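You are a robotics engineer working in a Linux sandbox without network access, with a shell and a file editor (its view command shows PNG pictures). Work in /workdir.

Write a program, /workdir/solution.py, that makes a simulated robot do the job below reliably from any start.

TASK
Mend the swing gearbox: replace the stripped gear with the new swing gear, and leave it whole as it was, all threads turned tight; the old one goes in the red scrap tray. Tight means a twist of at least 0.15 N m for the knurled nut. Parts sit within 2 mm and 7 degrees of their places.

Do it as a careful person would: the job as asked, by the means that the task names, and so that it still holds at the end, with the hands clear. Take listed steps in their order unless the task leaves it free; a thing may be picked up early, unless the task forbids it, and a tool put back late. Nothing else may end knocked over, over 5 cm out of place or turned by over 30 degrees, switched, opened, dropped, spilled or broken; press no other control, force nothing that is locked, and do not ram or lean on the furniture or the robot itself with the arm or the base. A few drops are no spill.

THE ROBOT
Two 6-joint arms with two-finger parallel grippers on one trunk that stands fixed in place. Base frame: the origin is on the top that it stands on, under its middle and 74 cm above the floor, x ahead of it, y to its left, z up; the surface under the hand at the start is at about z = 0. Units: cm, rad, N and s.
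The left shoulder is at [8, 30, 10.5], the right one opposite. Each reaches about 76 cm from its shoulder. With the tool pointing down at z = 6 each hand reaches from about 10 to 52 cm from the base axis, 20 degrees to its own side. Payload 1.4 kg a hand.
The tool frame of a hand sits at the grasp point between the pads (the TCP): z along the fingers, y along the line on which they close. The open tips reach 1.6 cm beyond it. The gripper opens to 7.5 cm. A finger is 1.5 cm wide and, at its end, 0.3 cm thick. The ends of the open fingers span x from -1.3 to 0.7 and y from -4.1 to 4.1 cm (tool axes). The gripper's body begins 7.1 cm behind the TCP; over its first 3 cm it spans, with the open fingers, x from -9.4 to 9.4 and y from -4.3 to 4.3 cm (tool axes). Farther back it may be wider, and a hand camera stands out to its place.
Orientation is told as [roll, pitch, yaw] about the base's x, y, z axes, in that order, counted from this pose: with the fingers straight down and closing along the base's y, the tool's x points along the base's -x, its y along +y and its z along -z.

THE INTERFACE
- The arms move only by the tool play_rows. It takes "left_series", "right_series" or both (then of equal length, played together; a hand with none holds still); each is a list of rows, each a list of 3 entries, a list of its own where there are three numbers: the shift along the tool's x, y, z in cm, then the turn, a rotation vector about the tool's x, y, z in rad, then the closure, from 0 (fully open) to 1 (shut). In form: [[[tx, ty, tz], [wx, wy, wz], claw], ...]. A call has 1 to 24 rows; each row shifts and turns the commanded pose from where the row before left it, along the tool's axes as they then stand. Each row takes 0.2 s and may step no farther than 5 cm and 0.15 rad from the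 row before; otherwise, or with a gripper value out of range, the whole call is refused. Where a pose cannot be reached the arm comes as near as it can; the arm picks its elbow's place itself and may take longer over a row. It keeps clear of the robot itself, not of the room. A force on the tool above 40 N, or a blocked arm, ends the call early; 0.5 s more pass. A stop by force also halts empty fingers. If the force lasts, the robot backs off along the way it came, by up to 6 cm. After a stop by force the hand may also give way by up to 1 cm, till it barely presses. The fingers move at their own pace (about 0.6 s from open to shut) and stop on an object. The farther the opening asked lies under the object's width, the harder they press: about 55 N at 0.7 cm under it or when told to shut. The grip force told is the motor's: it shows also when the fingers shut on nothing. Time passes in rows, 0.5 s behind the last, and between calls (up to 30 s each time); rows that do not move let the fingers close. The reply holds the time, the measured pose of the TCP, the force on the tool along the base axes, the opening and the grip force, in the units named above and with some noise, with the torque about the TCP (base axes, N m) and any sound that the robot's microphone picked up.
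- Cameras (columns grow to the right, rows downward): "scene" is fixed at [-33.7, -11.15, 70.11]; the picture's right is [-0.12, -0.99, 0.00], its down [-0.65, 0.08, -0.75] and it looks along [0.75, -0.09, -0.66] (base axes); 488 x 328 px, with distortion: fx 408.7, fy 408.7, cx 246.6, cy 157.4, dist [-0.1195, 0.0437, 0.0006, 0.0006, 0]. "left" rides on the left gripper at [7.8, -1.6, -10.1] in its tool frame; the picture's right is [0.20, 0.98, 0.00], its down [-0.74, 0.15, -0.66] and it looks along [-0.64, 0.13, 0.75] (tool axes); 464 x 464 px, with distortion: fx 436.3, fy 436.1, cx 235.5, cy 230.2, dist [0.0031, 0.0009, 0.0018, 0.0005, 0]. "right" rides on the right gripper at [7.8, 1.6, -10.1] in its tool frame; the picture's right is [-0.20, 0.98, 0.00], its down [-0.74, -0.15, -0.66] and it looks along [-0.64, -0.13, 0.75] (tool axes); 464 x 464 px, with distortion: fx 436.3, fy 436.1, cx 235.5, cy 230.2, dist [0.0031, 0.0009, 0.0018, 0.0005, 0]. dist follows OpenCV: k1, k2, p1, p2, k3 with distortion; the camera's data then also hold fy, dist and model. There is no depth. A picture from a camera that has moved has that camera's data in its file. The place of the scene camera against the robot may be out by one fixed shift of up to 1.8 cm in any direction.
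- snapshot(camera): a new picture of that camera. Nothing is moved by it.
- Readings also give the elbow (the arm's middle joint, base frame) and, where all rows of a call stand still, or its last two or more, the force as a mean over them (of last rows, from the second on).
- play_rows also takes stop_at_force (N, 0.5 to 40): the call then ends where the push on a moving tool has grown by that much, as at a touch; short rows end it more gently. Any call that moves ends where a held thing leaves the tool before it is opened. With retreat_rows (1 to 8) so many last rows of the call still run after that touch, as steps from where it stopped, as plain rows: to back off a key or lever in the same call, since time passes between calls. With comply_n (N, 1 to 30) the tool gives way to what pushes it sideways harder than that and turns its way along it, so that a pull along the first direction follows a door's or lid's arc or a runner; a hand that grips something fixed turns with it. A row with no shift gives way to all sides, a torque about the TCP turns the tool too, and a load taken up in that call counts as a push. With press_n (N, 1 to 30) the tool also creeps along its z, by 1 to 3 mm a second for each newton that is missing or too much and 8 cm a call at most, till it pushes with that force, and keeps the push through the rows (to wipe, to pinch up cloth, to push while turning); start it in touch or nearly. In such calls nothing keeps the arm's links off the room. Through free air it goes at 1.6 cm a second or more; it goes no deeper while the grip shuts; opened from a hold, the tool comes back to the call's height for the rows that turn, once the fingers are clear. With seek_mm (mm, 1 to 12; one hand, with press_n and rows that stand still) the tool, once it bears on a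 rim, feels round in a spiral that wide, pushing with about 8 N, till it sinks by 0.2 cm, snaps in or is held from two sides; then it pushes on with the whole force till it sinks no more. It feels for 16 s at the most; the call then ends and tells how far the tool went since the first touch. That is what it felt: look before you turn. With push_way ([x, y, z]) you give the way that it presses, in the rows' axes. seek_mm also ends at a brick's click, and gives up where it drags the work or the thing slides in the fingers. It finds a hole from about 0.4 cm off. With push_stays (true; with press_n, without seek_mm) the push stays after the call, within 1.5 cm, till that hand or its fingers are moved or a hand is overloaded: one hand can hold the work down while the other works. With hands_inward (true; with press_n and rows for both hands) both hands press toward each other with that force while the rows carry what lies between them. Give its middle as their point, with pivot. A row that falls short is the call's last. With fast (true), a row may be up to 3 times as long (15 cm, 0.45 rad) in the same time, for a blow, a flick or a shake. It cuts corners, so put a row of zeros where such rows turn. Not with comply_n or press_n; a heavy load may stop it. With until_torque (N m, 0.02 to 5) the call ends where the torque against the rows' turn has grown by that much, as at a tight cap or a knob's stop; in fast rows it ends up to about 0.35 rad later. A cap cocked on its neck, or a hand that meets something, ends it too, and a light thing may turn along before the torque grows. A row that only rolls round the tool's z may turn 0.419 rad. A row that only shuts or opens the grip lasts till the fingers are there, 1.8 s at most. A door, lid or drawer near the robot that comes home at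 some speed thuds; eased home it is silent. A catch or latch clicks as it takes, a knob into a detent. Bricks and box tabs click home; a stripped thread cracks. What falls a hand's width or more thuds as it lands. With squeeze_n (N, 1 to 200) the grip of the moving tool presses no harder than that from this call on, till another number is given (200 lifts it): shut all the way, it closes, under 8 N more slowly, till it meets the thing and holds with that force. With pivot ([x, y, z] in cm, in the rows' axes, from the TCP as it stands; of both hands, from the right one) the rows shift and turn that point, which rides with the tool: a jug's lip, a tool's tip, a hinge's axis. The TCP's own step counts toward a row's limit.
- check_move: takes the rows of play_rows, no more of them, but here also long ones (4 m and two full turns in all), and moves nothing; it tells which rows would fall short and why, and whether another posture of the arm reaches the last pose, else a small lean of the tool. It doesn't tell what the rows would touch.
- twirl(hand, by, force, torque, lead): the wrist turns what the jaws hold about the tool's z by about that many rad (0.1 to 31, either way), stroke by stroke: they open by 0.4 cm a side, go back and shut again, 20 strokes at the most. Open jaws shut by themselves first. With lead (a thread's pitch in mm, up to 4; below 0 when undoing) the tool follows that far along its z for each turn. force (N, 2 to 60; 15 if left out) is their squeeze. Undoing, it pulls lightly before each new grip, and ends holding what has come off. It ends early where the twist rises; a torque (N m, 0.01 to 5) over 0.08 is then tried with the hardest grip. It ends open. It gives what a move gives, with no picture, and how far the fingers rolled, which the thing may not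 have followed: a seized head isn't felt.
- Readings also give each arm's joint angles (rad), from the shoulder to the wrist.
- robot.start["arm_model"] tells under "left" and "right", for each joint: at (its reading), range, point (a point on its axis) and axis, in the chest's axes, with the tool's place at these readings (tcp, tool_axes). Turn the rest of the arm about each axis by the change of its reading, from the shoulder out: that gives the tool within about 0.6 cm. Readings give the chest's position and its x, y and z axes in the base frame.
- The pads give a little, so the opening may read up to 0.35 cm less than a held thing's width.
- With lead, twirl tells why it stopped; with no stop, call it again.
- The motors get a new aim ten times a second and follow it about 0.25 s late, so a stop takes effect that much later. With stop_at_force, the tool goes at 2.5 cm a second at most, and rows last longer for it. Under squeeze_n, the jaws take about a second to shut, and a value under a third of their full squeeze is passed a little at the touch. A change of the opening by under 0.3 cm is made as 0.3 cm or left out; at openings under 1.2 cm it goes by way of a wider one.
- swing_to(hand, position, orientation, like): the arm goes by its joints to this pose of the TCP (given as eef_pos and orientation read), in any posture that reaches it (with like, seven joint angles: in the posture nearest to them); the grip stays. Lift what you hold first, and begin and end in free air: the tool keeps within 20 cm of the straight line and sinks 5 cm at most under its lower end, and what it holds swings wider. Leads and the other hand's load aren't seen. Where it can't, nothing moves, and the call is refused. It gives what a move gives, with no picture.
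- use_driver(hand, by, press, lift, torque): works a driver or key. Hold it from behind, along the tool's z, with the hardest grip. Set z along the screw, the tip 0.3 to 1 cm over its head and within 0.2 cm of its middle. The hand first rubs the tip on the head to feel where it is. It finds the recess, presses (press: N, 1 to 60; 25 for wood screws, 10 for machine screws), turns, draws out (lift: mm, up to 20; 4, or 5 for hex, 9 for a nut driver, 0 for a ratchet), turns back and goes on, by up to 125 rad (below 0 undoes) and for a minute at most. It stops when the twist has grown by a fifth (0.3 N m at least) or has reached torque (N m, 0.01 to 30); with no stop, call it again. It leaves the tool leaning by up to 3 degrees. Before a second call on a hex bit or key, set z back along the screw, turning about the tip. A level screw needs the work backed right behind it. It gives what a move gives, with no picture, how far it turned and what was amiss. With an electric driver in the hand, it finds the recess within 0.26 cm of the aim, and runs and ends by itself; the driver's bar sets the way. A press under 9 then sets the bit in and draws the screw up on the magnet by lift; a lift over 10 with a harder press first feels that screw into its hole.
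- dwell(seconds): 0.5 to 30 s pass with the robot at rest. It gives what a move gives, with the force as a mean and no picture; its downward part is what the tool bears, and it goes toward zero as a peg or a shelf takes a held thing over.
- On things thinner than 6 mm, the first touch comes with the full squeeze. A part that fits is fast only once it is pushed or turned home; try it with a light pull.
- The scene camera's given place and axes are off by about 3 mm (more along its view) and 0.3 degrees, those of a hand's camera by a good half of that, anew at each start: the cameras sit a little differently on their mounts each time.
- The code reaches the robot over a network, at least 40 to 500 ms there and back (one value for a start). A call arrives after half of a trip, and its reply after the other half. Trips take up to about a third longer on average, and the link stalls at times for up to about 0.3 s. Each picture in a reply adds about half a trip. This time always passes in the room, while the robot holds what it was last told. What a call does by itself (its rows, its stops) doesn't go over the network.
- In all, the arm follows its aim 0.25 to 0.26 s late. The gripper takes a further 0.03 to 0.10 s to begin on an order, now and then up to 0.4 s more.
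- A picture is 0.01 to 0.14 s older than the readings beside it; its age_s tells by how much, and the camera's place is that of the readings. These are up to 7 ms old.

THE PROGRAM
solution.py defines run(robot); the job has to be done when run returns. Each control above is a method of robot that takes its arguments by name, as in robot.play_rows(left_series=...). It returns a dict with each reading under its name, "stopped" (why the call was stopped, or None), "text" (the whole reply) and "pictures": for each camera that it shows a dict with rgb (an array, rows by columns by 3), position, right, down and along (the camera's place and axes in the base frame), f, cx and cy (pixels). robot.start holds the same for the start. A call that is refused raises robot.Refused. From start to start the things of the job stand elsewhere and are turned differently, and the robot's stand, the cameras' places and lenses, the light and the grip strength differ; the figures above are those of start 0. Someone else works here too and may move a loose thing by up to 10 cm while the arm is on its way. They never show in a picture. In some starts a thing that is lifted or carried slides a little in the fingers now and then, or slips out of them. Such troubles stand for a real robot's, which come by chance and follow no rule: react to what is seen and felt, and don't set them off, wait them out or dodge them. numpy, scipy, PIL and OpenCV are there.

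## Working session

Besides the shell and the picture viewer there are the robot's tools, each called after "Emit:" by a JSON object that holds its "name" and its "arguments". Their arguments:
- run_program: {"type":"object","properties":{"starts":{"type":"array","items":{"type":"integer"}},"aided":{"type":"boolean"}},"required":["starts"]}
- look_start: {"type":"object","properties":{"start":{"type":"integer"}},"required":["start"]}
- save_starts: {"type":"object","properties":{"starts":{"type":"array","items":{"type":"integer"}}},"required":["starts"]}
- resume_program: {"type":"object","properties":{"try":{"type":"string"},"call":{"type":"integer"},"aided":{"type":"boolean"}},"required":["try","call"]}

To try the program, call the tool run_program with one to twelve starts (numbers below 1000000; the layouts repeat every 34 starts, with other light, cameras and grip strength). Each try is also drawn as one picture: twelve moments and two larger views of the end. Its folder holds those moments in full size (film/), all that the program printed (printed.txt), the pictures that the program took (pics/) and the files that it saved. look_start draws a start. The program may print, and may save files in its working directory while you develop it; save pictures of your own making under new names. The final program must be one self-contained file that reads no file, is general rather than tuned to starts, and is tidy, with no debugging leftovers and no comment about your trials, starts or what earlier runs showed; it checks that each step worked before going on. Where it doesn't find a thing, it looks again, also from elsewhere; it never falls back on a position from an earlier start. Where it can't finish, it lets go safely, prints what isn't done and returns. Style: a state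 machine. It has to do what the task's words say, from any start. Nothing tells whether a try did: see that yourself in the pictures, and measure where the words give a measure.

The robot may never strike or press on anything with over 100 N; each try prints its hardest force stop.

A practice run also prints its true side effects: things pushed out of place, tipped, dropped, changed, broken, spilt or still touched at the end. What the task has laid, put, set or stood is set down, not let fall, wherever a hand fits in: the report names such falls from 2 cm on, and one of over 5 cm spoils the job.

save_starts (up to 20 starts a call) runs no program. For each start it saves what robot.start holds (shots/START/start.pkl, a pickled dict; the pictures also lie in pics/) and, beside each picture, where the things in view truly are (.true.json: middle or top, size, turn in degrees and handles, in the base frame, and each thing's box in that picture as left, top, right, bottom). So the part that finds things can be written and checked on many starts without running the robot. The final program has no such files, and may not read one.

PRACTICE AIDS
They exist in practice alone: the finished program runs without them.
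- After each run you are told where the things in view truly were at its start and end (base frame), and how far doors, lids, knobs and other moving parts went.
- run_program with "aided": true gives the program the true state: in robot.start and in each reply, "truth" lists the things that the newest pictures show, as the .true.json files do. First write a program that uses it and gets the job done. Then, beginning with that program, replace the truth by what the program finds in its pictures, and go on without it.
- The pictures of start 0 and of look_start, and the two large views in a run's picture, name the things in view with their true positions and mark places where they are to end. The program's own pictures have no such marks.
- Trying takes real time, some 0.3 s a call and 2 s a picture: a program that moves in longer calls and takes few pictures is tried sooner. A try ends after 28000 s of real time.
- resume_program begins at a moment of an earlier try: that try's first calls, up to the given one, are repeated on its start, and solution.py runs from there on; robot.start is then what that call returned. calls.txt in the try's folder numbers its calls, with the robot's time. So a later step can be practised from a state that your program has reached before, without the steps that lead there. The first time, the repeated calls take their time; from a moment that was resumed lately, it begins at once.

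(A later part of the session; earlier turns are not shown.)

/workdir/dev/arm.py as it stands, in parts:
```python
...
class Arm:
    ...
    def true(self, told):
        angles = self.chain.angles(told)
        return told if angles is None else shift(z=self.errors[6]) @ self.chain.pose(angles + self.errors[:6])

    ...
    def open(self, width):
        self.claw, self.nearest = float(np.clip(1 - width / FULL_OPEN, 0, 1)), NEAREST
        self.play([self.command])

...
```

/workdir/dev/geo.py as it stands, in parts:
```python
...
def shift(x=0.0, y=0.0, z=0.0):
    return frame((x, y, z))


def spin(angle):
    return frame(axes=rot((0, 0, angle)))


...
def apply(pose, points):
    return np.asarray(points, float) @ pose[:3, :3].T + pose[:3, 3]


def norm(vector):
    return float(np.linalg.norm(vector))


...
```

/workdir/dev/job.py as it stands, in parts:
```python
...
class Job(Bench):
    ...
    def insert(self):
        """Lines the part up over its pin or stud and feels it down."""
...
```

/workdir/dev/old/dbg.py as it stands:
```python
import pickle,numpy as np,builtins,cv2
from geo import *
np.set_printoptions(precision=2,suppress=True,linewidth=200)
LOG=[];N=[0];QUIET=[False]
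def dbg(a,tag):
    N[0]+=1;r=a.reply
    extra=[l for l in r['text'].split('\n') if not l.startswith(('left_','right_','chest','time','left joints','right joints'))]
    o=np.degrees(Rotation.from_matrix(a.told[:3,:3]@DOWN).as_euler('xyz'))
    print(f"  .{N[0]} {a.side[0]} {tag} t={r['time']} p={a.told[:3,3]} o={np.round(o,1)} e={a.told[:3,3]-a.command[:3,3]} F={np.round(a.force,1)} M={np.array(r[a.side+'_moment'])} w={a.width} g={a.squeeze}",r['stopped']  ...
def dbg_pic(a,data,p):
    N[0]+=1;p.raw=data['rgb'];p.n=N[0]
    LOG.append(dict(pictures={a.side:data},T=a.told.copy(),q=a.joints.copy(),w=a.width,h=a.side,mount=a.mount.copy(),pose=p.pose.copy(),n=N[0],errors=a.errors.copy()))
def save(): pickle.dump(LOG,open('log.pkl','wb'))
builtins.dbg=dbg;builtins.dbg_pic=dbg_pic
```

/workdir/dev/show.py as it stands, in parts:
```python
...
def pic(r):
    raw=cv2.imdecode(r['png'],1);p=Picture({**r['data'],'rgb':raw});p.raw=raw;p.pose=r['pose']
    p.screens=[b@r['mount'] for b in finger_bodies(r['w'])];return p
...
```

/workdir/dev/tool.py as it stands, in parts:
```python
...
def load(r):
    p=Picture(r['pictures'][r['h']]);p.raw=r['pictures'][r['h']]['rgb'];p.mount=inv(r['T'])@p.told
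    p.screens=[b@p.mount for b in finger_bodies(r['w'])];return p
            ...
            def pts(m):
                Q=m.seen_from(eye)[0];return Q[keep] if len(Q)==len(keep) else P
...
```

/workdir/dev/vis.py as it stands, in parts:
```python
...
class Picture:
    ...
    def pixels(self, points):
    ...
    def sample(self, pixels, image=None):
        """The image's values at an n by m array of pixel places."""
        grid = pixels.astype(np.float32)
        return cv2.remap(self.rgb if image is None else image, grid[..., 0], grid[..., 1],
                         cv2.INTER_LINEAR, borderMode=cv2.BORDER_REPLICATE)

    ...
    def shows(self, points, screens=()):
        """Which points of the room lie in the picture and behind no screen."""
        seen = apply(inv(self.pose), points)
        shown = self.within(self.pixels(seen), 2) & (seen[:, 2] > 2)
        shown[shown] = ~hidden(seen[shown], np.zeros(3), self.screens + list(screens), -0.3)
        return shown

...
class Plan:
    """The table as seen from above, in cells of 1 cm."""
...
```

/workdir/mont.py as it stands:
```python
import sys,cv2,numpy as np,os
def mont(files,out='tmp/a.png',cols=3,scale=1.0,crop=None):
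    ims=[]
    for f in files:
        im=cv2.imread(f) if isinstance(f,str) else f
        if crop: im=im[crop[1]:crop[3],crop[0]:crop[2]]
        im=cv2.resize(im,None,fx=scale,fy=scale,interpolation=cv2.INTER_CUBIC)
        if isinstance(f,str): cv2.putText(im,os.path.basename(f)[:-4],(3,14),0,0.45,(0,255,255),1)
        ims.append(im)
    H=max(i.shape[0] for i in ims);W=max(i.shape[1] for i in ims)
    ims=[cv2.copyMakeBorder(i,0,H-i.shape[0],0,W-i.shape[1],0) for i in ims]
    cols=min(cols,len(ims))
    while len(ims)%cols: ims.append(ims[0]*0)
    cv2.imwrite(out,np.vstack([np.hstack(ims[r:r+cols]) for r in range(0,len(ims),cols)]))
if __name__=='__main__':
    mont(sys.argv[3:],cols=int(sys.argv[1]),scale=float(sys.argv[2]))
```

Emit:
{"name": "run_program", "arguments": {"starts": [159,113,141,146,147,150,154,166,167,168,169,170], "aided": true}}

```text
start 159: the program ran to its end; ended at 1337 s after 1023 calls; force stops 0; side effects: none; picture: runs/041_start159/film.png
truly, at the start (base frame, cm): swing gear case middle [33.7, -11.7, 3.8], turned -65.0 degrees; new swing gear middle [10.8, 8.4, 1.5], turned -45.0 degrees; gearbox cover middle [31.1, -12.9, 6.5], turned -65.0 degrees; knurled nut middle [28.8, -7.8, 7.0], turned -65.0 degrees; knurled nut middle [33.5, -18.0, 7.0], turned -65.0 degrees; scrap top [48.7, -28.1, 0.4], turned -50.0 degrees; red scrap tray middle [48.7, -28.1, 1.2], turned -50.0 degrees; gearbox leaflet middle [52.3, 9.3, 13.3], turned -46.0 degrees; blue spares tray middle [10.8, 8.4, 0.6], turned -45.0 degrees
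truly, at the end (base frame, cm): swing gear case middle [33.7, -11.7, 3.8], turned -65.0 degrees; gearbox cover middle [31.1, -12.9, 6.4], turned -66.0 degrees; knurled nut middle [28.8, -7.8, 7.0], turned -53.0 degrees; knurled nut middle [33.5, -18.0, 7.0], turned -9.0 degrees; stripped gear middle [48.0, -26.9, 1.5], turned -100.0 degrees; scrap top [48.7, -28.1, 0.4], turned -50.0 degrees; blue spares tray middle [10.8, 8.4, 0.6], turned -45.0 degrees; red scrap tray middle [48.7, -28.1, 1.2], turned -50.0 degrees; gearbox leaflet middle [52.3, 9.3, 13.3], turned -46.0 degrees
The gearbox is mended.

start 113: the program ran to its end; ended at 1741 s after 1152 calls; force stops 0; side effects: gb worn was dropped, not set down; picture: runs/041_start113/film.png
truly, at the start (base frame, cm): swing gear case middle [21.6, 6.6, 3.8], turned -86.0 degrees; new swing gear middle [34.0, 26.8, 1.5], turned -75.0 degrees; worm wheel middle [18.7, 7.8, 5.6], turned -86.0 degrees; gearbox cover middle [18.8, 6.4, 6.5], turned -86.0 degrees; knurled nut middle [18.4, 12.0, 7.0], turned -86.0 degrees; knurled nut middle [19.1, 0.8, 7.0], turned -86.0 degrees; scrap top [31.7, -21.5, 0.4], turned -125.0 degrees; blue spares tray middle [34.0, 26.8, 0.6], turned -75.0 degrees; red scrap tray middle [31.7, -21.5, 1.2], turned -125.0 degrees; gearbox leaflet middle [60.7, -0.7, 13.3], turned -93.0 degrees
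truly, at the end (base frame, cm): swing gear case middle [21.6, 6.6, 3.8], turned -86.0 degrees; new swing gear middle [34.0, 26.8, 1.5], turned -75.0 degrees; worm wheel middle [34.6, 2.6, 2.6], turned -74.0 degrees; gearbox cover middle [41.7, 12.5, 1.1], turned -61.0 degrees; knurled nut middle [33.9, 9.6, 0.7], turned -3.0 degrees; stripped gear middle [19.7, 28.1, 1.1], turned -7.0 degrees; scrap top [31.7, -21.5, 0.4], turned -125.0 degrees; red scrap tray middle [31.7, -21.5, 1.2], turned -125.0 degrees; blue spares tray middle [34.0, 26.8, 0.6], turned -75.0 degrees
scrap: a tray is not to be seen
scrap: the left arm was stopped: stopped in row 15 (left hand): the held thing left the tool; the commanded pose is now the measured one
grasp: the stripped gear is not where it was
grasp: the left arm was stopped: out of reach
grasp: the left arm was stopped: out of reach
grasp: the left arm was stopped: out of reach
grasp: the left arm was stopped: out of reach
grasp: the left arm was stopped: out of reach
scrap: the left arm was stopped: stopped in row 16 (left hand): the held thing left the tool; the commanded pose is now the measured one
scrap: a tray is not to be seen
scrap: the left arm was stopped: stopped in row 6 (left hand): the held thing left the tool; the commanded pose is now the measured one
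scrap: the left arm was stopped: stopped in row 13 (left hand): the held thing left the tool; the commanded pose is now the measured one
give_up: the stripped gear has slipped out of the fingers
Not done: the stripped gear is yet to be put in the scrap tray.
Not done: the new gear is yet to be put in its place.
Not done: the worm wheel is yet to be put in its place.
Not done: the cover is yet to be put in its place.
Not done: the second nut is yet to be put in its place and turned tight.
Not done: the first nut is yet to be put in its place and turned tight.

start 141: the program ran to its end; ended at 779 s after 374 calls; force stops 0; side effects: none; picture: runs/041_start141/film.png
truly, at the start (base frame, cm): swing gear case middle [22.3, 0.1, 3.8], turned -36.0 degrees; new swing gear middle [30.2, 22.0, 1.5], turned -107.0 degrees; gearbox cover middle [20.7, -2.2, 6.5], turned -36.0 degrees; knurled nut middle [16.1, 1.1, 7.0], turned -36.0 degrees; knurled nut middle [25.2, -5.5, 7.0], turned -36.0 degrees; scrap top [28.1, -26.5, 0.4], turned -107.0 degrees; blue spares tray middle [30.2, 22.0, 0.6], turned -107.0 degrees; red scrap tray middle [28.1, -26.5, 1.2], turned -107.0 degrees; gearbox leaflet middle [57.1, -6.0, 13.3], turned -97.0 degrees
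truly, at the end (base frame, cm): swing gear case middle [22.3, 0.1, 3.8], turned -36.0 degrees; new swing gear middle [30.2, 22.0, 1.5], turned -107.0 degrees; gearbox cover middle [20.7, -2.2, 6.5], turned -36.0 degrees; knurled nut middle [16.1, 1.1, 7.0], turned -36.0 degrees; knurled nut middle [40.0, -19.8, 0.9], turned 106.0 degrees; scrap top [28.1, -26.5, 0.4], turned -107.0 degrees; blue spares tray middle [30.2, 22.0, 0.6], turned -107.0 degrees; red scrap tray middle [28.1, -26.5, 1.2], turned -107.0 degrees
deliver: practice drop
grasp: the first nut is not where it was
grasp: the first nut is not where it was
grasp: the first nut is not where it was
grasp: the first nut is not where it was
grasp: the first nut is not where it was
grasp: the first nut is not where it was
grasp: the first nut is not where it was
grasp: the first nut is not where it was
grasp: the first nut is not where it was
grasp: the first nut is not where it was
grasp: the first nut is not where it was
Not done: the first nut is yet to be put on the table.
Not done: the second nut is yet to be put on the table.
Not done: the cover is yet to be put on the table.
Not done: the worm wheel is yet to be put on the table.
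Not done: the stripped gear is yet to be put in the scrap tray.
Not done: the new gear is yet to be put in its place.
Not done: the worm wheel is yet to be put in its place.
Not done: the cover is yet to be put in its place.
Not done: the second nut is yet to be put in its place and turned tight.
Not done: the first nut is yet to be put in its place and turned tight.

start 146: the program ran to its end; ended at 1474 s after 1074 calls; force stops 0; side effects: none; picture: runs/041_start146/film.png
truly, at the start (base frame, cm): swing gear case middle [38.4, 24.9, 3.8], turned -158.0 degrees; new swing gear middle [59.8, 36.4, 1.5], turned -144.0 degrees; worm wheel middle [38.7, 28.0, 5.6], turned -158.0 degrees; gearbox cover middle [37.4, 27.5, 6.5], turned -158.0 degrees; knurled nut middle [42.6, 29.6, 7.0], turned -158.0 degrees; knurled nut middle [32.2, 25.5, 7.0], turned -158.0 degrees; scrap top [19.8, 1.8, 0.4], turned -144.0 degrees; blue spares tray middle [59.8, 36.4, 0.6], turned -144.0 degrees; gearbox leaflet middle [59.5, 2.7, 13.3], turned -132.0 degrees; red scrap tray middle [19.8, 1.8, 1.2], turned -144.0 degrees
truly, at the end (base frame, cm): swing gear case middle [38.4, 24.9, 3.8], turned -158.0 degrees; worm wheel middle [38.7, 28.1, 5.6], turned -158.0 degrees; gearbox cover middle [37.4, 27.6, 6.4], turned -158.0 degrees; knurled nut middle [42.6, 29.6, 7.0], turned 39.0 degrees; knurled nut middle [32.2, 25.5, 7.0], turned -107.0 degrees; stripped gear middle [19.9, 0.0, 1.5], turned 152.0 degrees; scrap top [19.8, 1.8, 0.4], turned -144.0 degrees; red scrap tray middle [19.8, 1.8, 1.2], turned -144.0 degrees
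deliver: practice drop
insert: the gearbox is not where it was
The gearbox is mended.

start 147: the program ran to its end; ended at 1423 s after 659 calls; force stops 0; side effects: none; picture: runs/041_start147/film.png
truly, at the start (base frame, cm): swing gear case middle [21.6, 6.6, 3.8], turned -86.0 degrees; new swing gear middle [34.0, 26.8, 1.5], turned -75.0 degrees; worm wheel middle [18.7, 7.8, 5.6], turned -86.0 degrees; gearbox cover middle [18.8, 6.4, 6.5], turned -86.0 degrees; knurled nut middle [18.4, 12.0, 7.0], turned -86.0 degrees; knurled nut middle [19.1, 0.8, 7.0], turned -86.0 degrees; scrap top [31.7, -21.5, 0.4], turned -125.0 degrees; blue spares tray middle [34.0, 26.8, 0.6], turned -75.0 degrees; red scrap tray middle [31.7, -21.5, 1.2], turned -125.0 degrees; gearbox leaflet middle [60.7, -0.7, 13.3], turned -93.0 degrees
truly, at the end (base frame, cm): swing gear case middle [21.5, 6.6, 3.8], turned -86.0 degrees; gearbox cover middle [20.2, 7.7, 7.8], turned -71.0 degrees; knurled nut middle [24.0, 19.6, 0.7], turned 27.0 degrees; scrap top [31.7, -21.5, 0.4], turned -125.0 degrees; red scrap tray middle [31.7, -21.5, 1.2], turned -125.0 degrees; blue spares tray middle [34.0, 26.8, 0.6], turned -75.0 degrees
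deliver: practice drop
search: the left arm was stopped: out of reach
search: the left arm was stopped: out of reach
search: the left arm was stopped: out of reach
search: the left arm was stopped: out of reach
search: the cover is not to be seen
search: the cover is not to be seen
Not done: the cover is yet to be put on the table.
Not done: the worm wheel is yet to be put on the table.
Not done: the stripped gear is yet to be put in the scrap tray.
Not done: the new gear is yet to be put in its place.
Not done: the worm wheel is yet to be put in its place.
Not done: the cover is yet to be put in its place.
Not done: the second nut is yet to be put in its place and turned tight.
Not done: the first nut is yet to be put in its place and turned tight.

start 150: the program ran to its end; ended at 1500 s after 592 calls; force stops 0; side effects: none; picture: runs/041_start150/film.png
truly, at the start (base frame, cm): swing gear case middle [32.2, 19.7, 3.8], turned -137.0 degrees; new swing gear middle [56.6, 38.0, 1.5], turned -164.0 degrees; worm wheel middle [31.3, 22.7, 5.6], turned -137.0 degrees; gearbox cover middle [30.2, 21.7, 6.5], turned -137.0 degrees; knurled nut middle [34.3, 25.5, 7.0], turned -137.0 degrees; knurled nut middle [26.2, 17.9, 7.0], turned -137.0 degrees; scrap top [21.9, 2.7, 0.4], turned -150.0 degrees; blue spares tray middle [56.6, 38.0, 0.6], turned -164.0 degrees; gearbox leaflet middle [57.7, 2.3, 13.3], turned -131.0 degrees; red scrap tray middle [21.9, 2.7, 1.2], turned -150.0 degrees
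truly, at the end (base frame, cm): swing gear case middle [32.1, 19.7, 3.8], turned -137.0 degrees; new swing gear middle [56.6, 38.0, 1.5], turned -164.0 degrees; worm wheel middle [29.4, 23.6, 5.7], turned 33.0 degrees; gearbox cover middle [30.4, 39.1, 1.1], turned 166.0 degrees; knurled nut middle [21.3, 13.0, 0.7], turned -148.0 degrees; knurled nut middle [26.4, 30.7, 0.7], turned -34.0 degrees; stripped gear middle [29.1, 20.6, 4.1], turned -137.0 degrees; scrap top [21.9, 2.7, 0.4], turned -150.0 degrees; red scrap tray middle [21.9, 2.7, 1.2], turned -150.0 degrees; blue spares tray middle [56.6, 38.0, 0.6], turned -164.0 degrees
deliver: practice drop
search: the worm wheel is not to be seen
search: the worm wheel is not to be seen
search: the worm wheel is not to be seen
Not done: the worm wheel is yet to be put on the table.
Not done: the stripped gear is yet to be put in the scrap tray.
Not done: the new gear is yet to be put in its place.
Not done: the worm wheel is yet to be put in its place.
Not done: the cover is yet to be put in its place.
Not done: the second nut is yet to be put in its place and turned tight.
Not done: the first nut is yet to be put in its place and turned tight.

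start 154: the program ran to its end; ended at 1555 s after 818 calls; force stops 0; side effects: none; picture: runs/041_start154/film.png
truly, at the start (base frame, cm): swing gear case middle [23.5, -10.0, 3.8], turned -76.0 degrees; new swing gear middle [36.7, 15.6, 1.5], turned -63.0 degrees; worm wheel middle [20.4, -9.4, 5.6], turned -76.0 degrees; gearbox cover middle [20.8, -10.7, 6.5], turned -76.0 degrees; knurled nut middle [19.4, -5.3, 7.0], turned -76.0 degrees; knurled nut middle [22.1, -16.2, 7.0], turned -76.0 degrees; scrap top [32.4, -33.2, 0.4], turned -79.0 degrees; red scrap tray middle [32.4, -33.2, 1.2], turned -79.0 degrees; blue spares tray middle [36.7, 15.6, 0.6], turned -63.0 degrees; gearbox leaflet middle [62.5, -6.4, 13.3], turned -90.0 degrees
truly, at the end (base frame, cm): swing gear case middle [23.5, -10.1, 3.8], turned -76.0 degrees; new swing gear middle [36.7, 15.6, 1.5], turned -63.0 degrees; worm wheel middle [24.0, 4.5, 2.6], turned -57.0 degrees; gearbox cover middle [39.9, -8.6, 1.1], turned -112.0 degrees; scrap top [32.4, -33.2, 0.4], turned -79.0 degrees; red scrap tray middle [32.4, -33.2, 1.2], turned -79.0 degrees; blue spares tray middle [36.7, 15.6, 0.6], turned -63.0 degrees
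deliver: practice drop
search: the right arm was stopped: out of reach
search: the right arm was stopped: out of reach
search: the right arm was stopped: out of reach
search: the right arm was stopped: out of reach
search: the right arm was stopped: out of reach
search: the right arm was stopped: out of reach
search: the right arm was stopped: out of reach
search: the right arm was stopped: out of reach
search: the right arm was stopped: out of reach
search: the right arm was stopped: out of reach
search: the right arm was stopped: out of reach
Not done: the stripped gear is yet to be put in the scrap tray.
Not done: the new gear is yet to be put in its place.
Not done: the worm wheel is yet to be put in its place.
Not done: the cover is yet to be put in its place.
Not done: the second nut is yet to be put in its place and turned tight.
Not done: the first nut is yet to be put in its place and turned tight.

start 166: the program ran to its end; ended at 1327 s after 667 calls; force stops 0; side effects: none; picture: runs/041_start166/film.png
truly, at the start (base frame, cm): swing gear case middle [34.5, 19.9, 3.8], turned -115.0 degrees; new swing gear middle [56.8, 37.9, 1.5], turned -139.0 degrees; worm wheel middle [32.5, 22.3, 5.6], turned -115.0 degrees; gearbox cover middle [32.0, 21.0, 6.5], turned -115.0 degrees; knurled nut middle [34.3, 26.1, 7.0], turned -115.0 degrees; knurled nut middle [29.6, 16.0, 7.0], turned -115.0 degrees; scrap top [19.6, 2.4, 0.4], turned -137.0 degrees; blue spares tray middle [56.8, 37.9, 0.6], turned -139.0 degrees; gearbox leaflet middle [55.3, 0.2, 13.3], turned -143.0 degrees; red scrap tray middle [19.6, 2.4, 1.2], turned -137.0 degrees
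truly, at the end (base frame, cm): swing gear case middle [34.5, 19.9, 3.8], turned -115.0 degrees; new swing gear middle [30.9, 20.8, 5.2], turned -163.0 degrees; worm wheel middle [18.9, 16.2, 2.6], turned -139.0 degrees; gearbox cover middle [32.0, 37.0, 1.1], turned 162.0 degrees; knurled nut middle [25.1, 10.2, 0.7], turned -96.0 degrees; knurled nut middle [26.1, 30.0, 0.7], turned 17.0 degrees; stripped gear middle [18.9, 2.1, 1.5], turned -172.0 degrees; scrap top [19.6, 2.4, 0.4], turned -137.0 degrees; red scrap tray middle [19.6, 2.4, 1.2], turned -137.0 degrees; blue spares tray middle [56.8, 37.9, 0.6], turned -139.0 degrees
deliver: practice drop
search: the new gear is not to be seen
search: the new gear is not to be seen
search: the new gear is not to be seen
Not done: the new gear is yet to be put in its place.
Not done: the worm wheel is yet to be put in its place.
Not done: the cover is yet to be put in its place.
Not done: the second nut is yet to be put in its place and turned tight.
Not done: the first nut is yet to be put in its place and turned tight.

start 167: the program ran to its end; ended at 803 s after 587 calls; force stops 0; side effects: none; picture: runs/041_start167/film.png
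truly, at the start (base frame, cm): swing gear case middle [20.2, 6.7, 3.8], turned -117.0 degrees; new swing gear middle [27.8, 29.1, 1.5], turned -80.0 degrees; worm wheel middle [18.3, 9.2, 5.6], turned -117.0 degrees; gearbox cover middle [17.7, 8.0, 6.5], turned -117.0 degrees; knurled nut middle [20.3, 12.9, 7.0], turned -117.0 degrees; knurled nut middle [15.1, 3.0, 7.0], turned -117.0 degrees; scrap top [29.0, -15.1, 0.4], turned -105.0 degrees; blue spares tray middle [27.8, 29.1, 0.6], turned -80.0 degrees; red scrap tray middle [29.0, -15.1, 1.2], turned -105.0 degrees; gearbox leaflet middle [54.2, 7.7, 13.3], turned -100.0 degrees
truly, at the end (base frame, cm): swing gear case middle [20.2, 6.7, 3.8], turned -117.0 degrees; new swing gear middle [17.0, 6.6, 4.1], turned -124.0 degrees; worm wheel middle [17.3, 9.1, 4.7], turned -59.0 degrees; gearbox cover middle [23.1, 40.3, 1.1], turned -6.0 degrees; knurled nut middle [32.8, 14.7, 0.7], turned -45.0 degrees; knurled nut middle [27.0, 17.8, 0.7], turned -9.0 degrees; stripped gear middle [27.9, -16.5, 1.5], turned -138.0 degrees; scrap top [29.0, -15.2, 0.4], turned -105.0 degrees; blue spares tray middle [27.8, 29.1, 0.6], turned -80.0 degrees; red scrap tray middle [29.0, -15.2, 1.2], turned -105.0 degrees
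deliver: practice drop
grasp: the worm wheel is out of reach
grasp: the worm wheel is not where it was
grasp: the worm wheel is not where it was
grasp: the worm wheel is out of reach
grasp: the worm wheel is out of reach
grasp: the worm wheel is out of reach
grasp: the worm wheel is out of reach
grasp: the worm wheel is out of reach
grasp: the worm wheel is out of reach
grasp: the worm wheel is out of reach
grasp: the worm wheel is out of reach
Not done: the worm wheel is yet to be put in its place.
Not done: the cover is yet to be put in its place.
Not done: the second nut is yet to be put in its place and turned tight.
Not done: the first nut is yet to be put in its place and turned tight.

start 168: the program ran to its end; ended at 1696 s after 961 calls; force stops 0; side effects: none; picture: runs/041_start168/film.png
truly, at the start (base frame, cm): swing gear case middle [26.2, 17.0, 3.8], turned -128.0 degrees; new swing gear middle [33.5, 42.6, 1.5], turned -114.0 degrees; worm wheel middle [24.9, 19.8, 5.6], turned -128.0 degrees; gearbox cover middle [24.0, 18.7, 6.5], turned -128.0 degrees; knurled nut middle [27.5, 23.1, 7.0], turned -128.0 degrees; knurled nut middle [20.6, 14.3, 7.0], turned -128.0 degrees; scrap top [35.3, -10.0, 0.4], turned -75.0 degrees; blue spares tray middle [33.5, 42.6, 0.6], turned -114.0 degrees; red scrap tray middle [35.3, -10.0, 1.2], turned -75.0 degrees; gearbox leaflet middle [62.9, 18.0, 13.3], turned -86.0 degrees
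truly, at the end (base frame, cm): swing gear case middle [26.2, 17.0, 3.8], turned -128.0 degrees; worm wheel middle [24.9, 19.8, 5.6], turned -128.0 degrees; gearbox cover middle [24.0, 18.6, 6.4], turned -128.0 degrees; knurled nut middle [27.5, 23.1, 7.0], turned -111.0 degrees; knurled nut middle [20.6, 14.3, 7.0], turned -76.0 degrees; blue spares tray middle [33.5, 42.6, 0.6], turned -114.0 degrees; red scrap tray middle [35.3, -10.0, 1.2], turned -75.0 degrees
deliver: practice drop
The gearbox is mended.

start 169: the program ran to its end; ended at 658 s after 476 calls; force stops 0; side effects: none; picture: runs/041_start169/film.png
truly, at the start (base frame, cm): swing gear case middle [23.4, 19.6, 3.8], turned -81.0 degrees; new swing gear middle [26.3, 40.4, 1.5], turned -110.0 degrees; worm wheel middle [20.4, 20.5, 5.6], turned -81.0 degrees; gearbox cover middle [20.7, 19.1, 6.5], turned -81.0 degrees; knurled nut middle [19.8, 24.7, 7.0], turned -81.0 degrees; knurled nut middle [21.5, 13.6, 7.0], turned -81.0 degrees; scrap top [23.1, -7.5, 0.4], turned -76.0 degrees; blue spares tray middle [26.3, 40.4, 0.6], turned -110.0 degrees; gearbox leaflet middle [49.3, 16.8, 13.3], turned -79.0 degrees; red scrap tray middle [23.1, -7.5, 1.2], turned -76.0 degrees
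truly, at the end (base frame, cm): swing gear case middle [23.4, 19.6, 3.8], turned -81.0 degrees; new swing gear middle [26.3, 40.4, 1.5], turned -110.0 degrees; worm wheel middle [20.4, 20.5, 5.6], turned -81.0 degrees; gearbox cover middle [20.6, 19.1, 6.5], turned -81.0 degrees; knurled nut middle [34.9, 21.9, 0.7], turned -16.0 degrees; blue spares tray middle [26.3, 40.4, 0.6], turned -110.0 degrees; red scrap tray middle [23.1, -7.5, 1.2], turned -76.0 degrees; gearbox leaflet middle [51.7, 17.3, 13.3], turned -82.0 degrees
put_aside: the left hand is held up
put_aside: the left hand is held up
put_aside: the left hand is held up
put_aside: the left hand is held up
put_aside: the second nut has not met the table
put_aside: the second nut has not met the table
put_aside: the second nut has not met the table
put_aside: the second nut has not met the table
put_aside: the second nut has not met the table
put_aside: the second nut has not met the table
put_aside: the second nut has not met the table
put_aside: the second nut has not met the table
give_up: the second nut has not met the table
Not done: the second nut is yet to be put on the table.
Not done: the cover is yet to be put on the table.
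Not done: the worm wheel is yet to be put on the table.
Not done: the stripped gear is yet to be put in the scrap tray.
Not done: the new gear is yet to be put in its place.
Not done: the worm wheel is yet to be put in its place.
Not done: the cover is yet to be put in its place.
Not done: the second nut is yet to be put in its place and turned tight.
Not done: the first nut is yet to be put in its place and turned tight.

start 170: the program ran to its end; ended at 1486 s after 1221 calls; force stops 0; side effects: none; picture: runs/041_start170/film.png
truly, at the start (base frame, cm): swing gear case middle [31.4, -14.9, 3.8], turned -57.0 degrees; new swing gear middle [17.6, 5.2, 1.5], turned -41.0 degrees; gearbox cover middle [29.1, -16.5, 6.5], turned -57.0 degrees; knurled nut middle [26.0, -11.8, 7.0], turned -57.0 degrees; knurled nut middle [32.1, -21.2, 7.0], turned -57.0 degrees; scrap top [52.8, -29.3, 0.4], turned -10.0 degrees; red scrap tray middle [52.8, -29.3, 1.2], turned -10.0 degrees; gearbox leaflet middle [55.0, 7.0, 13.3], turned -39.0 degrees; blue spares tray middle [17.6, 5.2, 0.6], turned -41.0 degrees
truly, at the end (base frame, cm): swing gear case middle [31.4, -14.9, 3.8], turned -57.0 degrees; gearbox cover middle [29.1, -16.6, 6.4], turned -57.0 degrees; knurled nut middle [26.0, -11.8, 7.0], turned -59.0 degrees; knurled nut middle [32.1, -21.2, 7.0], turned 146.0 degrees; blue spares tray middle [17.6, 5.2, 0.6], turned -41.0 degrees; red scrap tray middle [52.8, -29.3, 1.2], turned -10.0 degrees; gearbox leaflet middle [55.0, 7.0, 13.3], turned -39.0 degrees
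deliver: practice drop
grasp: the fingers have met the first nut
put_aside: the first nut is yet to be seen standing
grasp: the first nut is not where it was
The gearbox is mended.
```

```bash
cd /workdir; grep -n "== \|TROUBLE\|^spot" runs/041_start169/log.txt | sed -n 1,30p; n=$(grep -n "TROUBLE" runs/041_start169/log.txt | head -1 | cut -d: -f1); sed -n "$((n-22)),$((n+3))p" runs/041_start169/log.txt | cut -c1-200
```

```text
1:== survey first nut (call 0, t=0)
13:== calibrate first nut (call 11, t=24.7)
37:== approach first nut (call 33, t=56.9)
38:== grasp first nut (call 33, t=56.9)
62:== unscrew first nut (call 50, t=78.6)
177:== lift first nut (call 151, t=231.2)
179:== deliver first nut (call 152, t=232.1)
181:== put_aside first nut (call 153, t=232.1)
182:spot [25.  7.  0.] [0.07 0.23 0.12] 1.2013660097101191e-05
196:== next_step first nut (call 166, t=249.0)
197:== approach second nut (call 166, t=249.0)
198:== grasp second nut (call 166, t=249.0)
221:== unscrew second nut (call 180, t=265.2)
333:== lift second nut (call 276, t=414.5)
335:== deliver second nut (call 277, t=415.4)
337:== put_aside second nut (call 278, t=415.4)
338:spot [35. 22.  0.] [0.06 0.01 0.37] 1.6221699278780337e-05
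347:TROUBLE the left hand is held up
348:== recover second nut (call 286, t=427.1)
357:== deliver second nut (call 293, t=436.5)
359:== put_aside second nut (call 294, t=436.5)
360:spot [35. 22.  0.] [ 0.08 -0.31  0.38] 1.631132260876835e-05
369:TROUBLE the left hand is held up
370:== recover second nut (call 302, t=446.6)
378:== deliver second nut (call 308, t=454.7)
380:== put_aside second nut (call 309, t=454.7)
381:spot [35. 22.  0.] [0.06 0.   0.38] 1.6086328072527303e-05
391:TROUBLE the left hand is held up
392:== recover second nut (call 317, t=464.8)
401:== deliver second nut (call 324, t=474.2)
  #270 second nut place 0.82 [-5.61 -0.01  6.76] [-0.  0.] 0
    .271 l1  t=406.5 p=[20.07 24.11 10.46] s=[-121.   -1.   -0.] e=[ 0.06 -0.04  0.17] F=[ 0. -1. -1.] Mz=-0.05 w=3.09 g=0.1 
    .272 l2  t=407.6 p=[19.93 24.3   9.24] s=[-121.   -1.   -0.] e=[-0.08  0.15  0.15] F=[ 1. -1.  0.] Mz=0.02 w=3.09 g=0.1 
    .273 l1  t=408.5 p=[20.09 24.12  9.12] s=[-121.   -0.   -1.] e=[0.01 0.09 0.15] F=[ 1. -0.  0.] Mz=0.0 w=3.09 g=0.0 
    .274 l1 {'squeeze_n': 25} t=409.9 p=[20.03 24.14  9.04] s=[-120.   -1.   -0.] e=[-0.05  0.11  0.07] F=[-0.  2.  0.] Mz=-0.05 w=2.13 g=21.1 
    .275 l15 {'fast': True} t=413.6 p=[19.5  24.43  9.2 ] s=[113.  -0.  -1.] e=[ 0.06 -0.04  0.08] F=[-1. -2. -1.] Mz=-0.04 w=2.13 g=21.8 
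    .276 l1  t=414.5 p=[19.21 24.42  9.89] s=[114.  -1.  -1.] e=[-0.23 -0.05 -0.01] F=[-0.  0. -2.] Mz=-0.04 w=2.13 g=21.4 
pull 0.69
== lift second nut (call 276, t=414.5)
    .277 l1  t=415.4 p=[19.28 24.38 10.25] s=[114.  -1.  -2.] e=[-0.16 -0.09  0.01] F=[-1.  2. -2.] Mz=-0.02 w=2.13 g=21.8 
== deliver second nut (call 277, t=415.4)
  #278 second nut hand 0.77 [-0.12  0.02  2.14] [-0.   0.4] 121
== put_aside second nut (call 278, t=415.4)
spot [35. 22.  0.] [0.06 0.01 0.37] 1.6221699278780337e-05
    .279 l22  t=421.0 p=[34.96 22.04  6.03] s=[-5. -0. -0.] e=[-0.16 -0.04  0.48] F=[0. 0. 2.] Mz=-0.01 w=2.13 g=21.7 
  #280 second nut hand 0.86 [-0.08  0.01  2.12] [0.3 0.4] 121
    .281 l3  t=422.6 p=[35.05 22.06  4.03] s=[-5. -0.  0.] e=[-0.11 -0.02  1.  ] F=[-2.  0.  6.] Mz=0.03 w=2.13 g=21.5 
    .282 l1  t=423.5 p=[35.06 22.07  3.96] s=[-5. -0.  0.] e=[-0.16 -0.01  1.48] F=[-4. -0.  9.] Mz=-0.04 w=2.13 g=21.8 
    .283 l1  t=424.4 p=[35.06 22.08  3.97] s=[-5. -0.  0.] e=[-0.15 -0.    1.49] F=[-3.  0.  6.] Mz=-0.05 w=2.13 g=21.7 
    .284 l1  t=425.3 p=[35.06 22.08  3.96] s=[-5. -0.  0.] e=[-0.15  0.    1.48] F=[-4. -0.  6.] Mz=0.0 w=2.13 g=21.6 
    .285 l1  t=426.2 p=[35.06 22.08  3.96] s=[-5. -0.  0.] e=[-0.15  0.    1.48] F=[-3.  0.  7.] Mz=-0.03 w=2.13 g=21.4 
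    .286 l1  t=427.1 p=[35.06 22.08  3.95] s=[-5. -0.  0.] e=[-0.15  0.01  1.47] F=[-4. -1.  7.] Mz=-0.06 w=2.13 g=22.3 
TROUBLE the left hand is held up
== recover second nut (call 286, t=427.1)
    .287 l3  t=428.4 p=[34.92 22.1   4.04] s=[-5. -1.  0.] e=[-0.14  0.02  0.09] F=[-3. -0.  0.] Mz=0.02 w=2.13 g=21.3 
    .288 l3  t=429.7 p=[35.03 22.08  4.86] s=[-5. -1.  0.] e=[ 0.11 -0.02 -0.38] F=[-1.  0. -1.] Mz=0.02 w=2.13 g=21.6 
```

View /workdir/runs/041_start169/film.png

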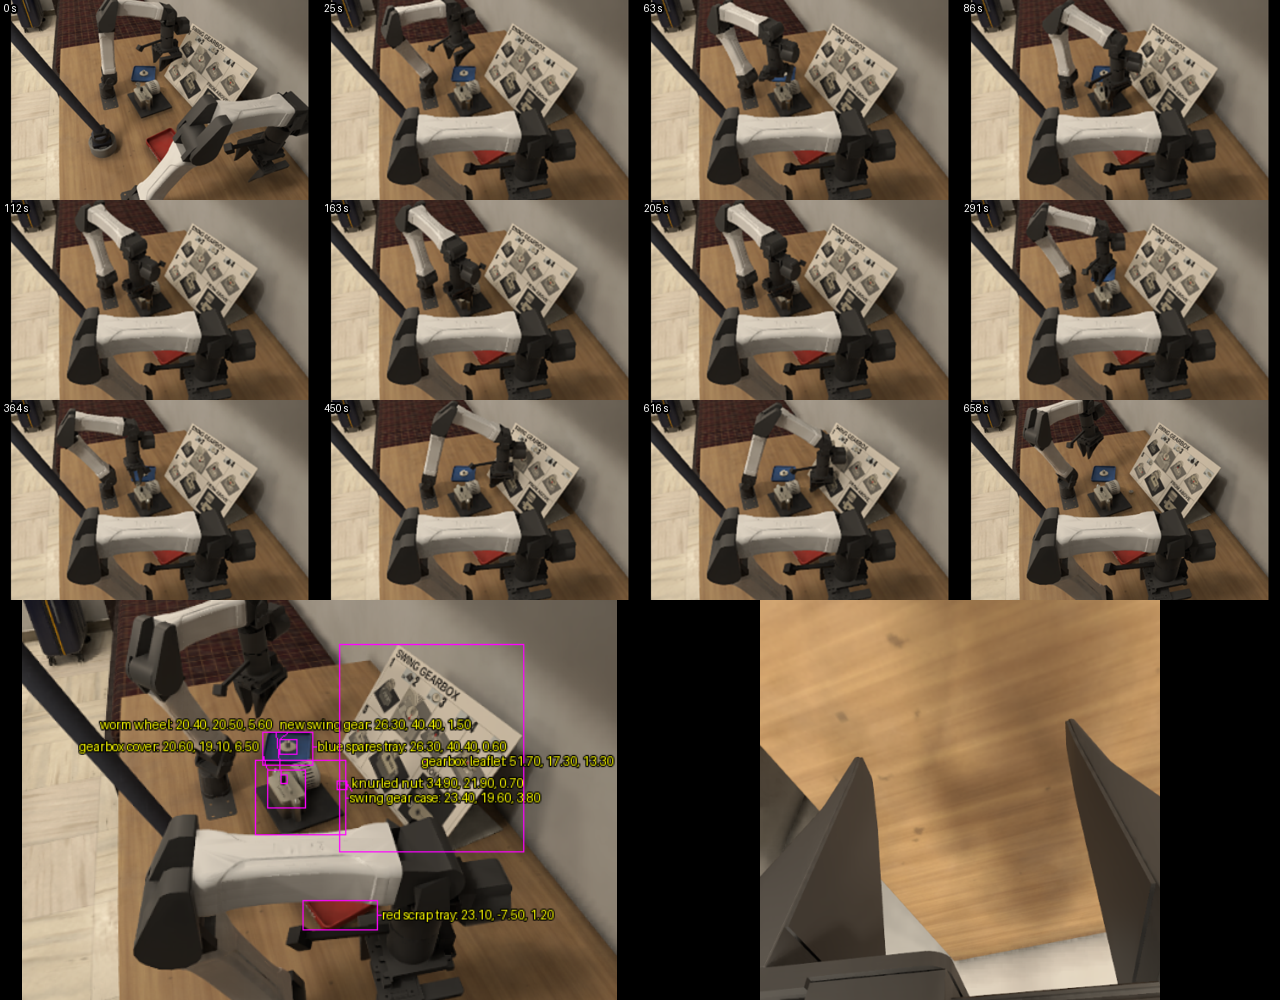

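```bash
cd /workdir; ls runs/041_start169/film | head -20; python3 - <<'EOF'
import json,glob,cv2,numpy as np
t=json.load(open(glob.glob('/workdir/shots/33/pics/*scene*.true.json')[0]))
t=t if isinstance(t,list) else t.get('things')
print([x for x in t if 'leaflet' in x['name']])
a=cv2.imread('runs/041_start169/plan.png');f=sorted(glob.glob('runs/041_start169/film/*'))
b=cv2.imread(f[9]);print(b.shape,a.shape)
b=cv2.resize(b,None,fx=700/b.shape[1],fy=700/b.shape[1]);H=max(a.shape[0],b.shape[0])
pad=lambda m:cv2.copyMakeBorder(m,0,H-m.shape[0],0,0,0)
cv2.imwrite('tmp/a.png',np.hstack([pad(a),pad(b)]))
EOF
```

```text
00_0s.png
01_25s.png
02_63s.png
03_86s.png
04_112s.png
05_163s.png
06_205s.png
07_291s.png
08_364s.png
09_450s.png
10_616s.png
11_658s.png
[{'name': 'gearbox leaflet', 'centre': [49.3, 16.8, 13.3], 'size': [42.0, 19.3, 26.5], 'yaw': -79.0, 'tilt': 0, 'foot_top_z': [0.0, 26.5], 'box': [230, 40, 392, 189]}]
(400, 640, 3) (380, 604, 3)
```

View /workdir/tmp/a.png

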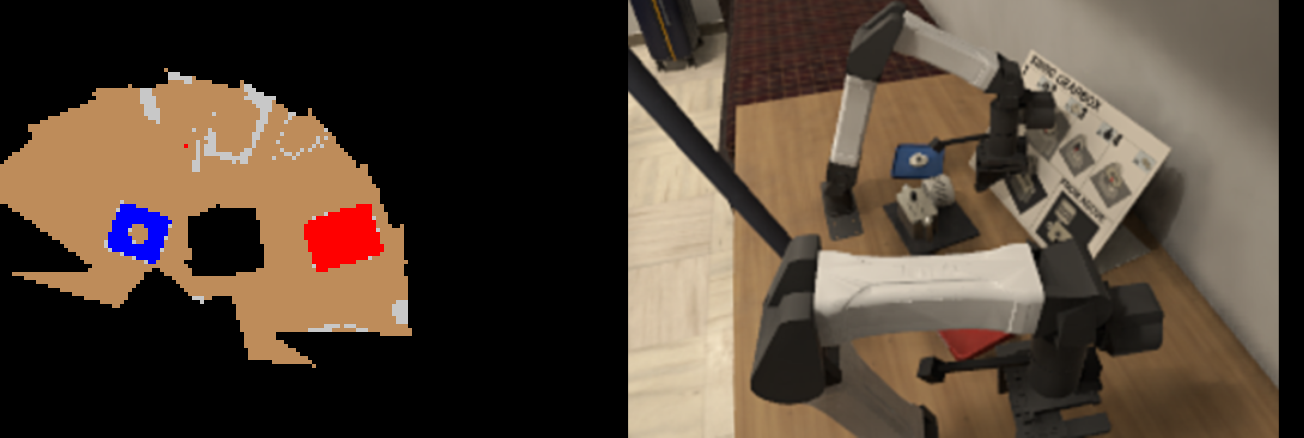

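```bash
cd /workdir; cat > tmp/t_col.py <<'EOF'
import sys;sys.path.insert(0,'/workdir/dev');sys.path.insert(0,'/workdir')
from show import *
import json,os
out={}
for d in sorted(glob.glob('runs/03[1368]_*')+glob.glob('runs/041_*')):
    if not os.path.exists(d+'/log.pkl'): continue
    s=int(d.split('start')[1]);T=json.load(open(glob.glob(f'shots/{s%34}/pics/*scene*.true.json')[0]));T=T if isinstance(T,list) else T['things']
    T={t['name']:t for t in T}
    if 'gearbox leaflet' not in T: print('no leaflet',s);continue
    L=T['gearbox leaflet'];F=shift(*L['centre'][:2])@spin(np.radians(L['yaw']))
    R=[r for r in pickle.load(open(d+'/log.pkl','rb')) if r['state'].startswith('calibrate')][-8:]
    C=Plan.CELLS;loc=apply(inv(F),C);far=np.min([np.linalg.norm(C[:,:2]-t.get('centre',t.get('top'))[:2],axis=1) for n,t in T.items() if 'leaflet' not in n],axis=0)
    wood=(far>15)&(loc[:,1]<-11)&(C[:,0]>12)&(abs(C[:,1])<50)&(C[:,0]<55)
    u,v=np.meshgrid(np.arange(-19,19.1,0.7),np.arange(0.02,0.6,0.02));P=apply(F,np.c_[u.ravel(),-9.65+19.3*v.ravel(),26.5*v.ravel()])
    W=[];Lf=[]
    for r in R:
        p=pic(r)
        for pts,acc in((C[wood],W),(P,Lf)):
            m=p.shows(pts)
            if m.any(): acc.append(p.sample(p.pixels(apply(inv(p.pose),pts[m]))[:,None])[:,0])
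    if not W or not Lf: print(s,'none');continue
    W=np.vstack(W);Lf=np.vstack(Lf);out[d]=(W,Lf)
    f=lambda X:np.log((X[:,0]+2)/(X[:,2]+2))
    print(d[5:],len(W),len(Lf),'wood',np.percentile(f(W),[1,5,50,95,99]).round(2),'leaf',np.percentile(f(Lf),[5,50,75,95]).round(2),'bright',np.median(W.mean(1)).round())
pickle.dump(out,open('tmp/col.pkl','wb'))
EOF
python3 tmp/t_col.py
```

```text
031_start103 976 714 wood [0.09 0.49 0.53 0.57 0.58] leaf [0.02 0.06 0.09 0.17] bright 140.0
031_start104 1458 9 wood [0.2  0.57 0.68 0.72 0.74] leaf [0.21 0.22 0.22 0.23] bright 118.0
031_start106 1207 446 wood [0.43 0.46 0.5  0.54 0.55] leaf [-0.02  0.02  0.05  0.1 ] bright 168.0
031_start107 883 443 wood [0.61 0.62 0.65 0.7  0.71] leaf [0.14 0.19 0.22 0.31] bright 127.0
031_start108 1460 176 wood [0.08 0.43 0.51 0.57 0.59] leaf [0.02 0.07 0.08 0.09] bright 157.0
031_start109 2313 93 wood [0.47 0.51 0.57 0.61 0.63] leaf [0.01 0.06 0.09 0.19] bright 172.0
031_start110 2056 374 wood [0.29 0.42 0.5  0.54 0.55] leaf [-0.01  0.06  0.07  0.09] bright 136.0
031_start112 1496 366 wood [0.02 0.35 0.42 0.49 0.51] leaf [-0.07  0.03  0.03  0.09] bright 125.0
031_start113 899 81 wood [0.57 0.58 0.61 0.65 0.67] leaf [0.   0.06 0.08 0.12] bright 156.0
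031_start115 1934 252 wood [-0.03  0.33  0.43  0.46  0.48] leaf [-0.13 -0.07 -0.04  0.02] bright 158.0
031_start116 1473 282 wood [0.25 0.57 0.65 0.72 0.73] leaf [0.17 0.22 0.23 0.29] bright 144.0
031_start118 1672 153 wood [0.07 0.43 0.49 0.56 0.58] leaf [0.03 0.05 0.06 0.07] bright 164.0
104 none
036_start119 2009 1 wood [0.21 0.59 0.67 0.72 0.74] leaf [0.14 0.14 0.14 0.14] bright 140.0
036_start121 1925 209 wood [0.14 0.52 0.61 0.65 0.67] leaf [0.09 0.14 0.16 0.2 ] bright 156.0
036_start122 1522 526 wood [0.46 0.5  0.57 0.64 0.66] leaf [-0.    0.12  0.17  0.25] bright 185.0
036_start123 1431 97 wood [0.11 0.43 0.58 0.62 0.63] leaf [0.13 0.15 0.15 0.16] bright 141.0
036_start124 1025 392 wood [0.44 0.47 0.5  0.55 0.56] leaf [-0.02  0.05  0.06  0.07] bright 150.0
036_start125 1820 188 wood [0.21 0.55 0.63 0.68 0.69] leaf [0.12 0.16 0.18 0.19] bright 153.0
036_start126 945 836 wood [0.04 0.45 0.51 0.56 0.57] leaf [-0.    0.06  0.08  0.41] bright 147.0
036_start127 1070 112 wood [0.42 0.44 0.48 0.52 0.54] leaf [-0.01  0.03  0.05  0.06] bright 149.0
036_start128 1370 113 wood [0.1  0.42 0.51 0.55 0.57] leaf [0.04 0.08 0.09 0.1 ] bright 150.0
036_start129 1169 366 wood [0.23 0.51 0.56 0.6  0.62] leaf [0.05 0.09 0.12 0.19] bright 133.0
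036_start130 1987 326 wood [0.16 0.49 0.56 0.62 0.64] leaf [0.08 0.11 0.12 0.16] bright 140.0
036_start131 1325 50 wood [0.12 0.53 0.57 0.61 0.64] leaf [0.11 0.13 0.14 0.14] bright 138.0
038_start132 1232 408 wood [0.12 0.49 0.55 0.61 0.63] leaf [0.06 0.12 0.13 0.21] bright 126.0
038_start133 1219 823 wood [0.12 0.56 0.62 0.66 0.67] leaf [0.09 0.15 0.21 0.6 ] bright 133.0
038_start135 194 973 wood [0.53 0.55 0.58 0.61 0.62] leaf [0.06 0.12 0.15 0.2 ] bright 130.0
153 none
038_start156 1602 341 wood [0.28 0.3  0.35 0.41 0.42] leaf [-0.17 -0.06 -0.05  0.01] bright 138.0
038_start159 2050 191 wood [0.02 0.36 0.44 0.49 0.51] leaf [-0.01  0.02  0.03  0.04] bright 165.0
038_start160 760 631 wood [0.11 0.19 0.6  0.64 0.65] leaf [0.09 0.13 0.14 0.56] bright 126.0
038_start161 1210 129 wood [0.55 0.56 0.6  0.64 0.65] leaf [0.11 0.15 0.16 0.17] bright 139.0
038_start162 1731 261 wood [0.12 0.43 0.54 0.58 0.6 ] leaf [0.07 0.11 0.12 0.14] bright 156.0
038_start163 1137 267 wood [0.24 0.47 0.53 0.57 0.58] leaf [-0.    0.06  0.12  0.18] bright 173.0
038_start164 1987 187 wood [0.47 0.49 0.56 0.62 0.63] leaf [0.07 0.12 0.14 0.18] bright 155.0
038_start165 2569 281 wood [0.   0.32 0.42 0.48 0.52] leaf [-0.01  0.    0.    0.08] bright 192.0
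041_start113 1558 110 wood [0.57 0.58 0.62 0.66 0.67] leaf [0.   0.07 0.1  0.17] bright 152.0
041_start141 1098 434 wood [0.5  0.51 0.55 0.59 0.61] leaf [0.04 0.1  0.13 0.2 ] bright 126.0
041_start146 1392 290 wood [0.56 0.58 0.65 0.71 0.73] leaf [0.14 0.21 0.23 0.3 ] bright 143.0
041_start147 1586 80 wood [0.51 0.52 0.55 0.58 0.6 ] leaf [-0.    0.05  0.08  0.09] bright 144.0
041_start150 1541 307 wood [0.17 0.46 0.57 0.63 0.65] leaf [-0.    0.09  0.15  0.22] bright 187.0
041_start154 1457 135 wood [0.57 0.59 0.65 0.69 0.71] leaf [0.08 0.17 0.2  0.26] bright 143.0
041_start159 2037 194 wood [0.01 0.36 0.44 0.49 0.5 ] leaf [-0.    0.02  0.03  0.04] bright 165.0
041_start166 1244 545 wood [-0.    0.34  0.41  0.47  0.49] leaf [-0.08  0.    0.01  0.08] bright 155.0
041_start167 1164 726 wood [0.11 0.53 0.59 0.62 0.64] leaf [0.08 0.12 0.19 0.58] bright 138.0
041_start168 1269 314 wood [0.28 0.53 0.56 0.6  0.61] leaf [0.06 0.1  0.11 0.12] bright 138.0
041_start169 361 1204 wood [0.63 0.65 0.68 0.72 0.73] leaf [0.15 0.21 0.25 0.29] bright 121.0
041_start170 1565 193 wood [0.04 0.11 0.51 0.56 0.57] leaf [0.04 0.08 0.09 0.12] bright 152.0
```

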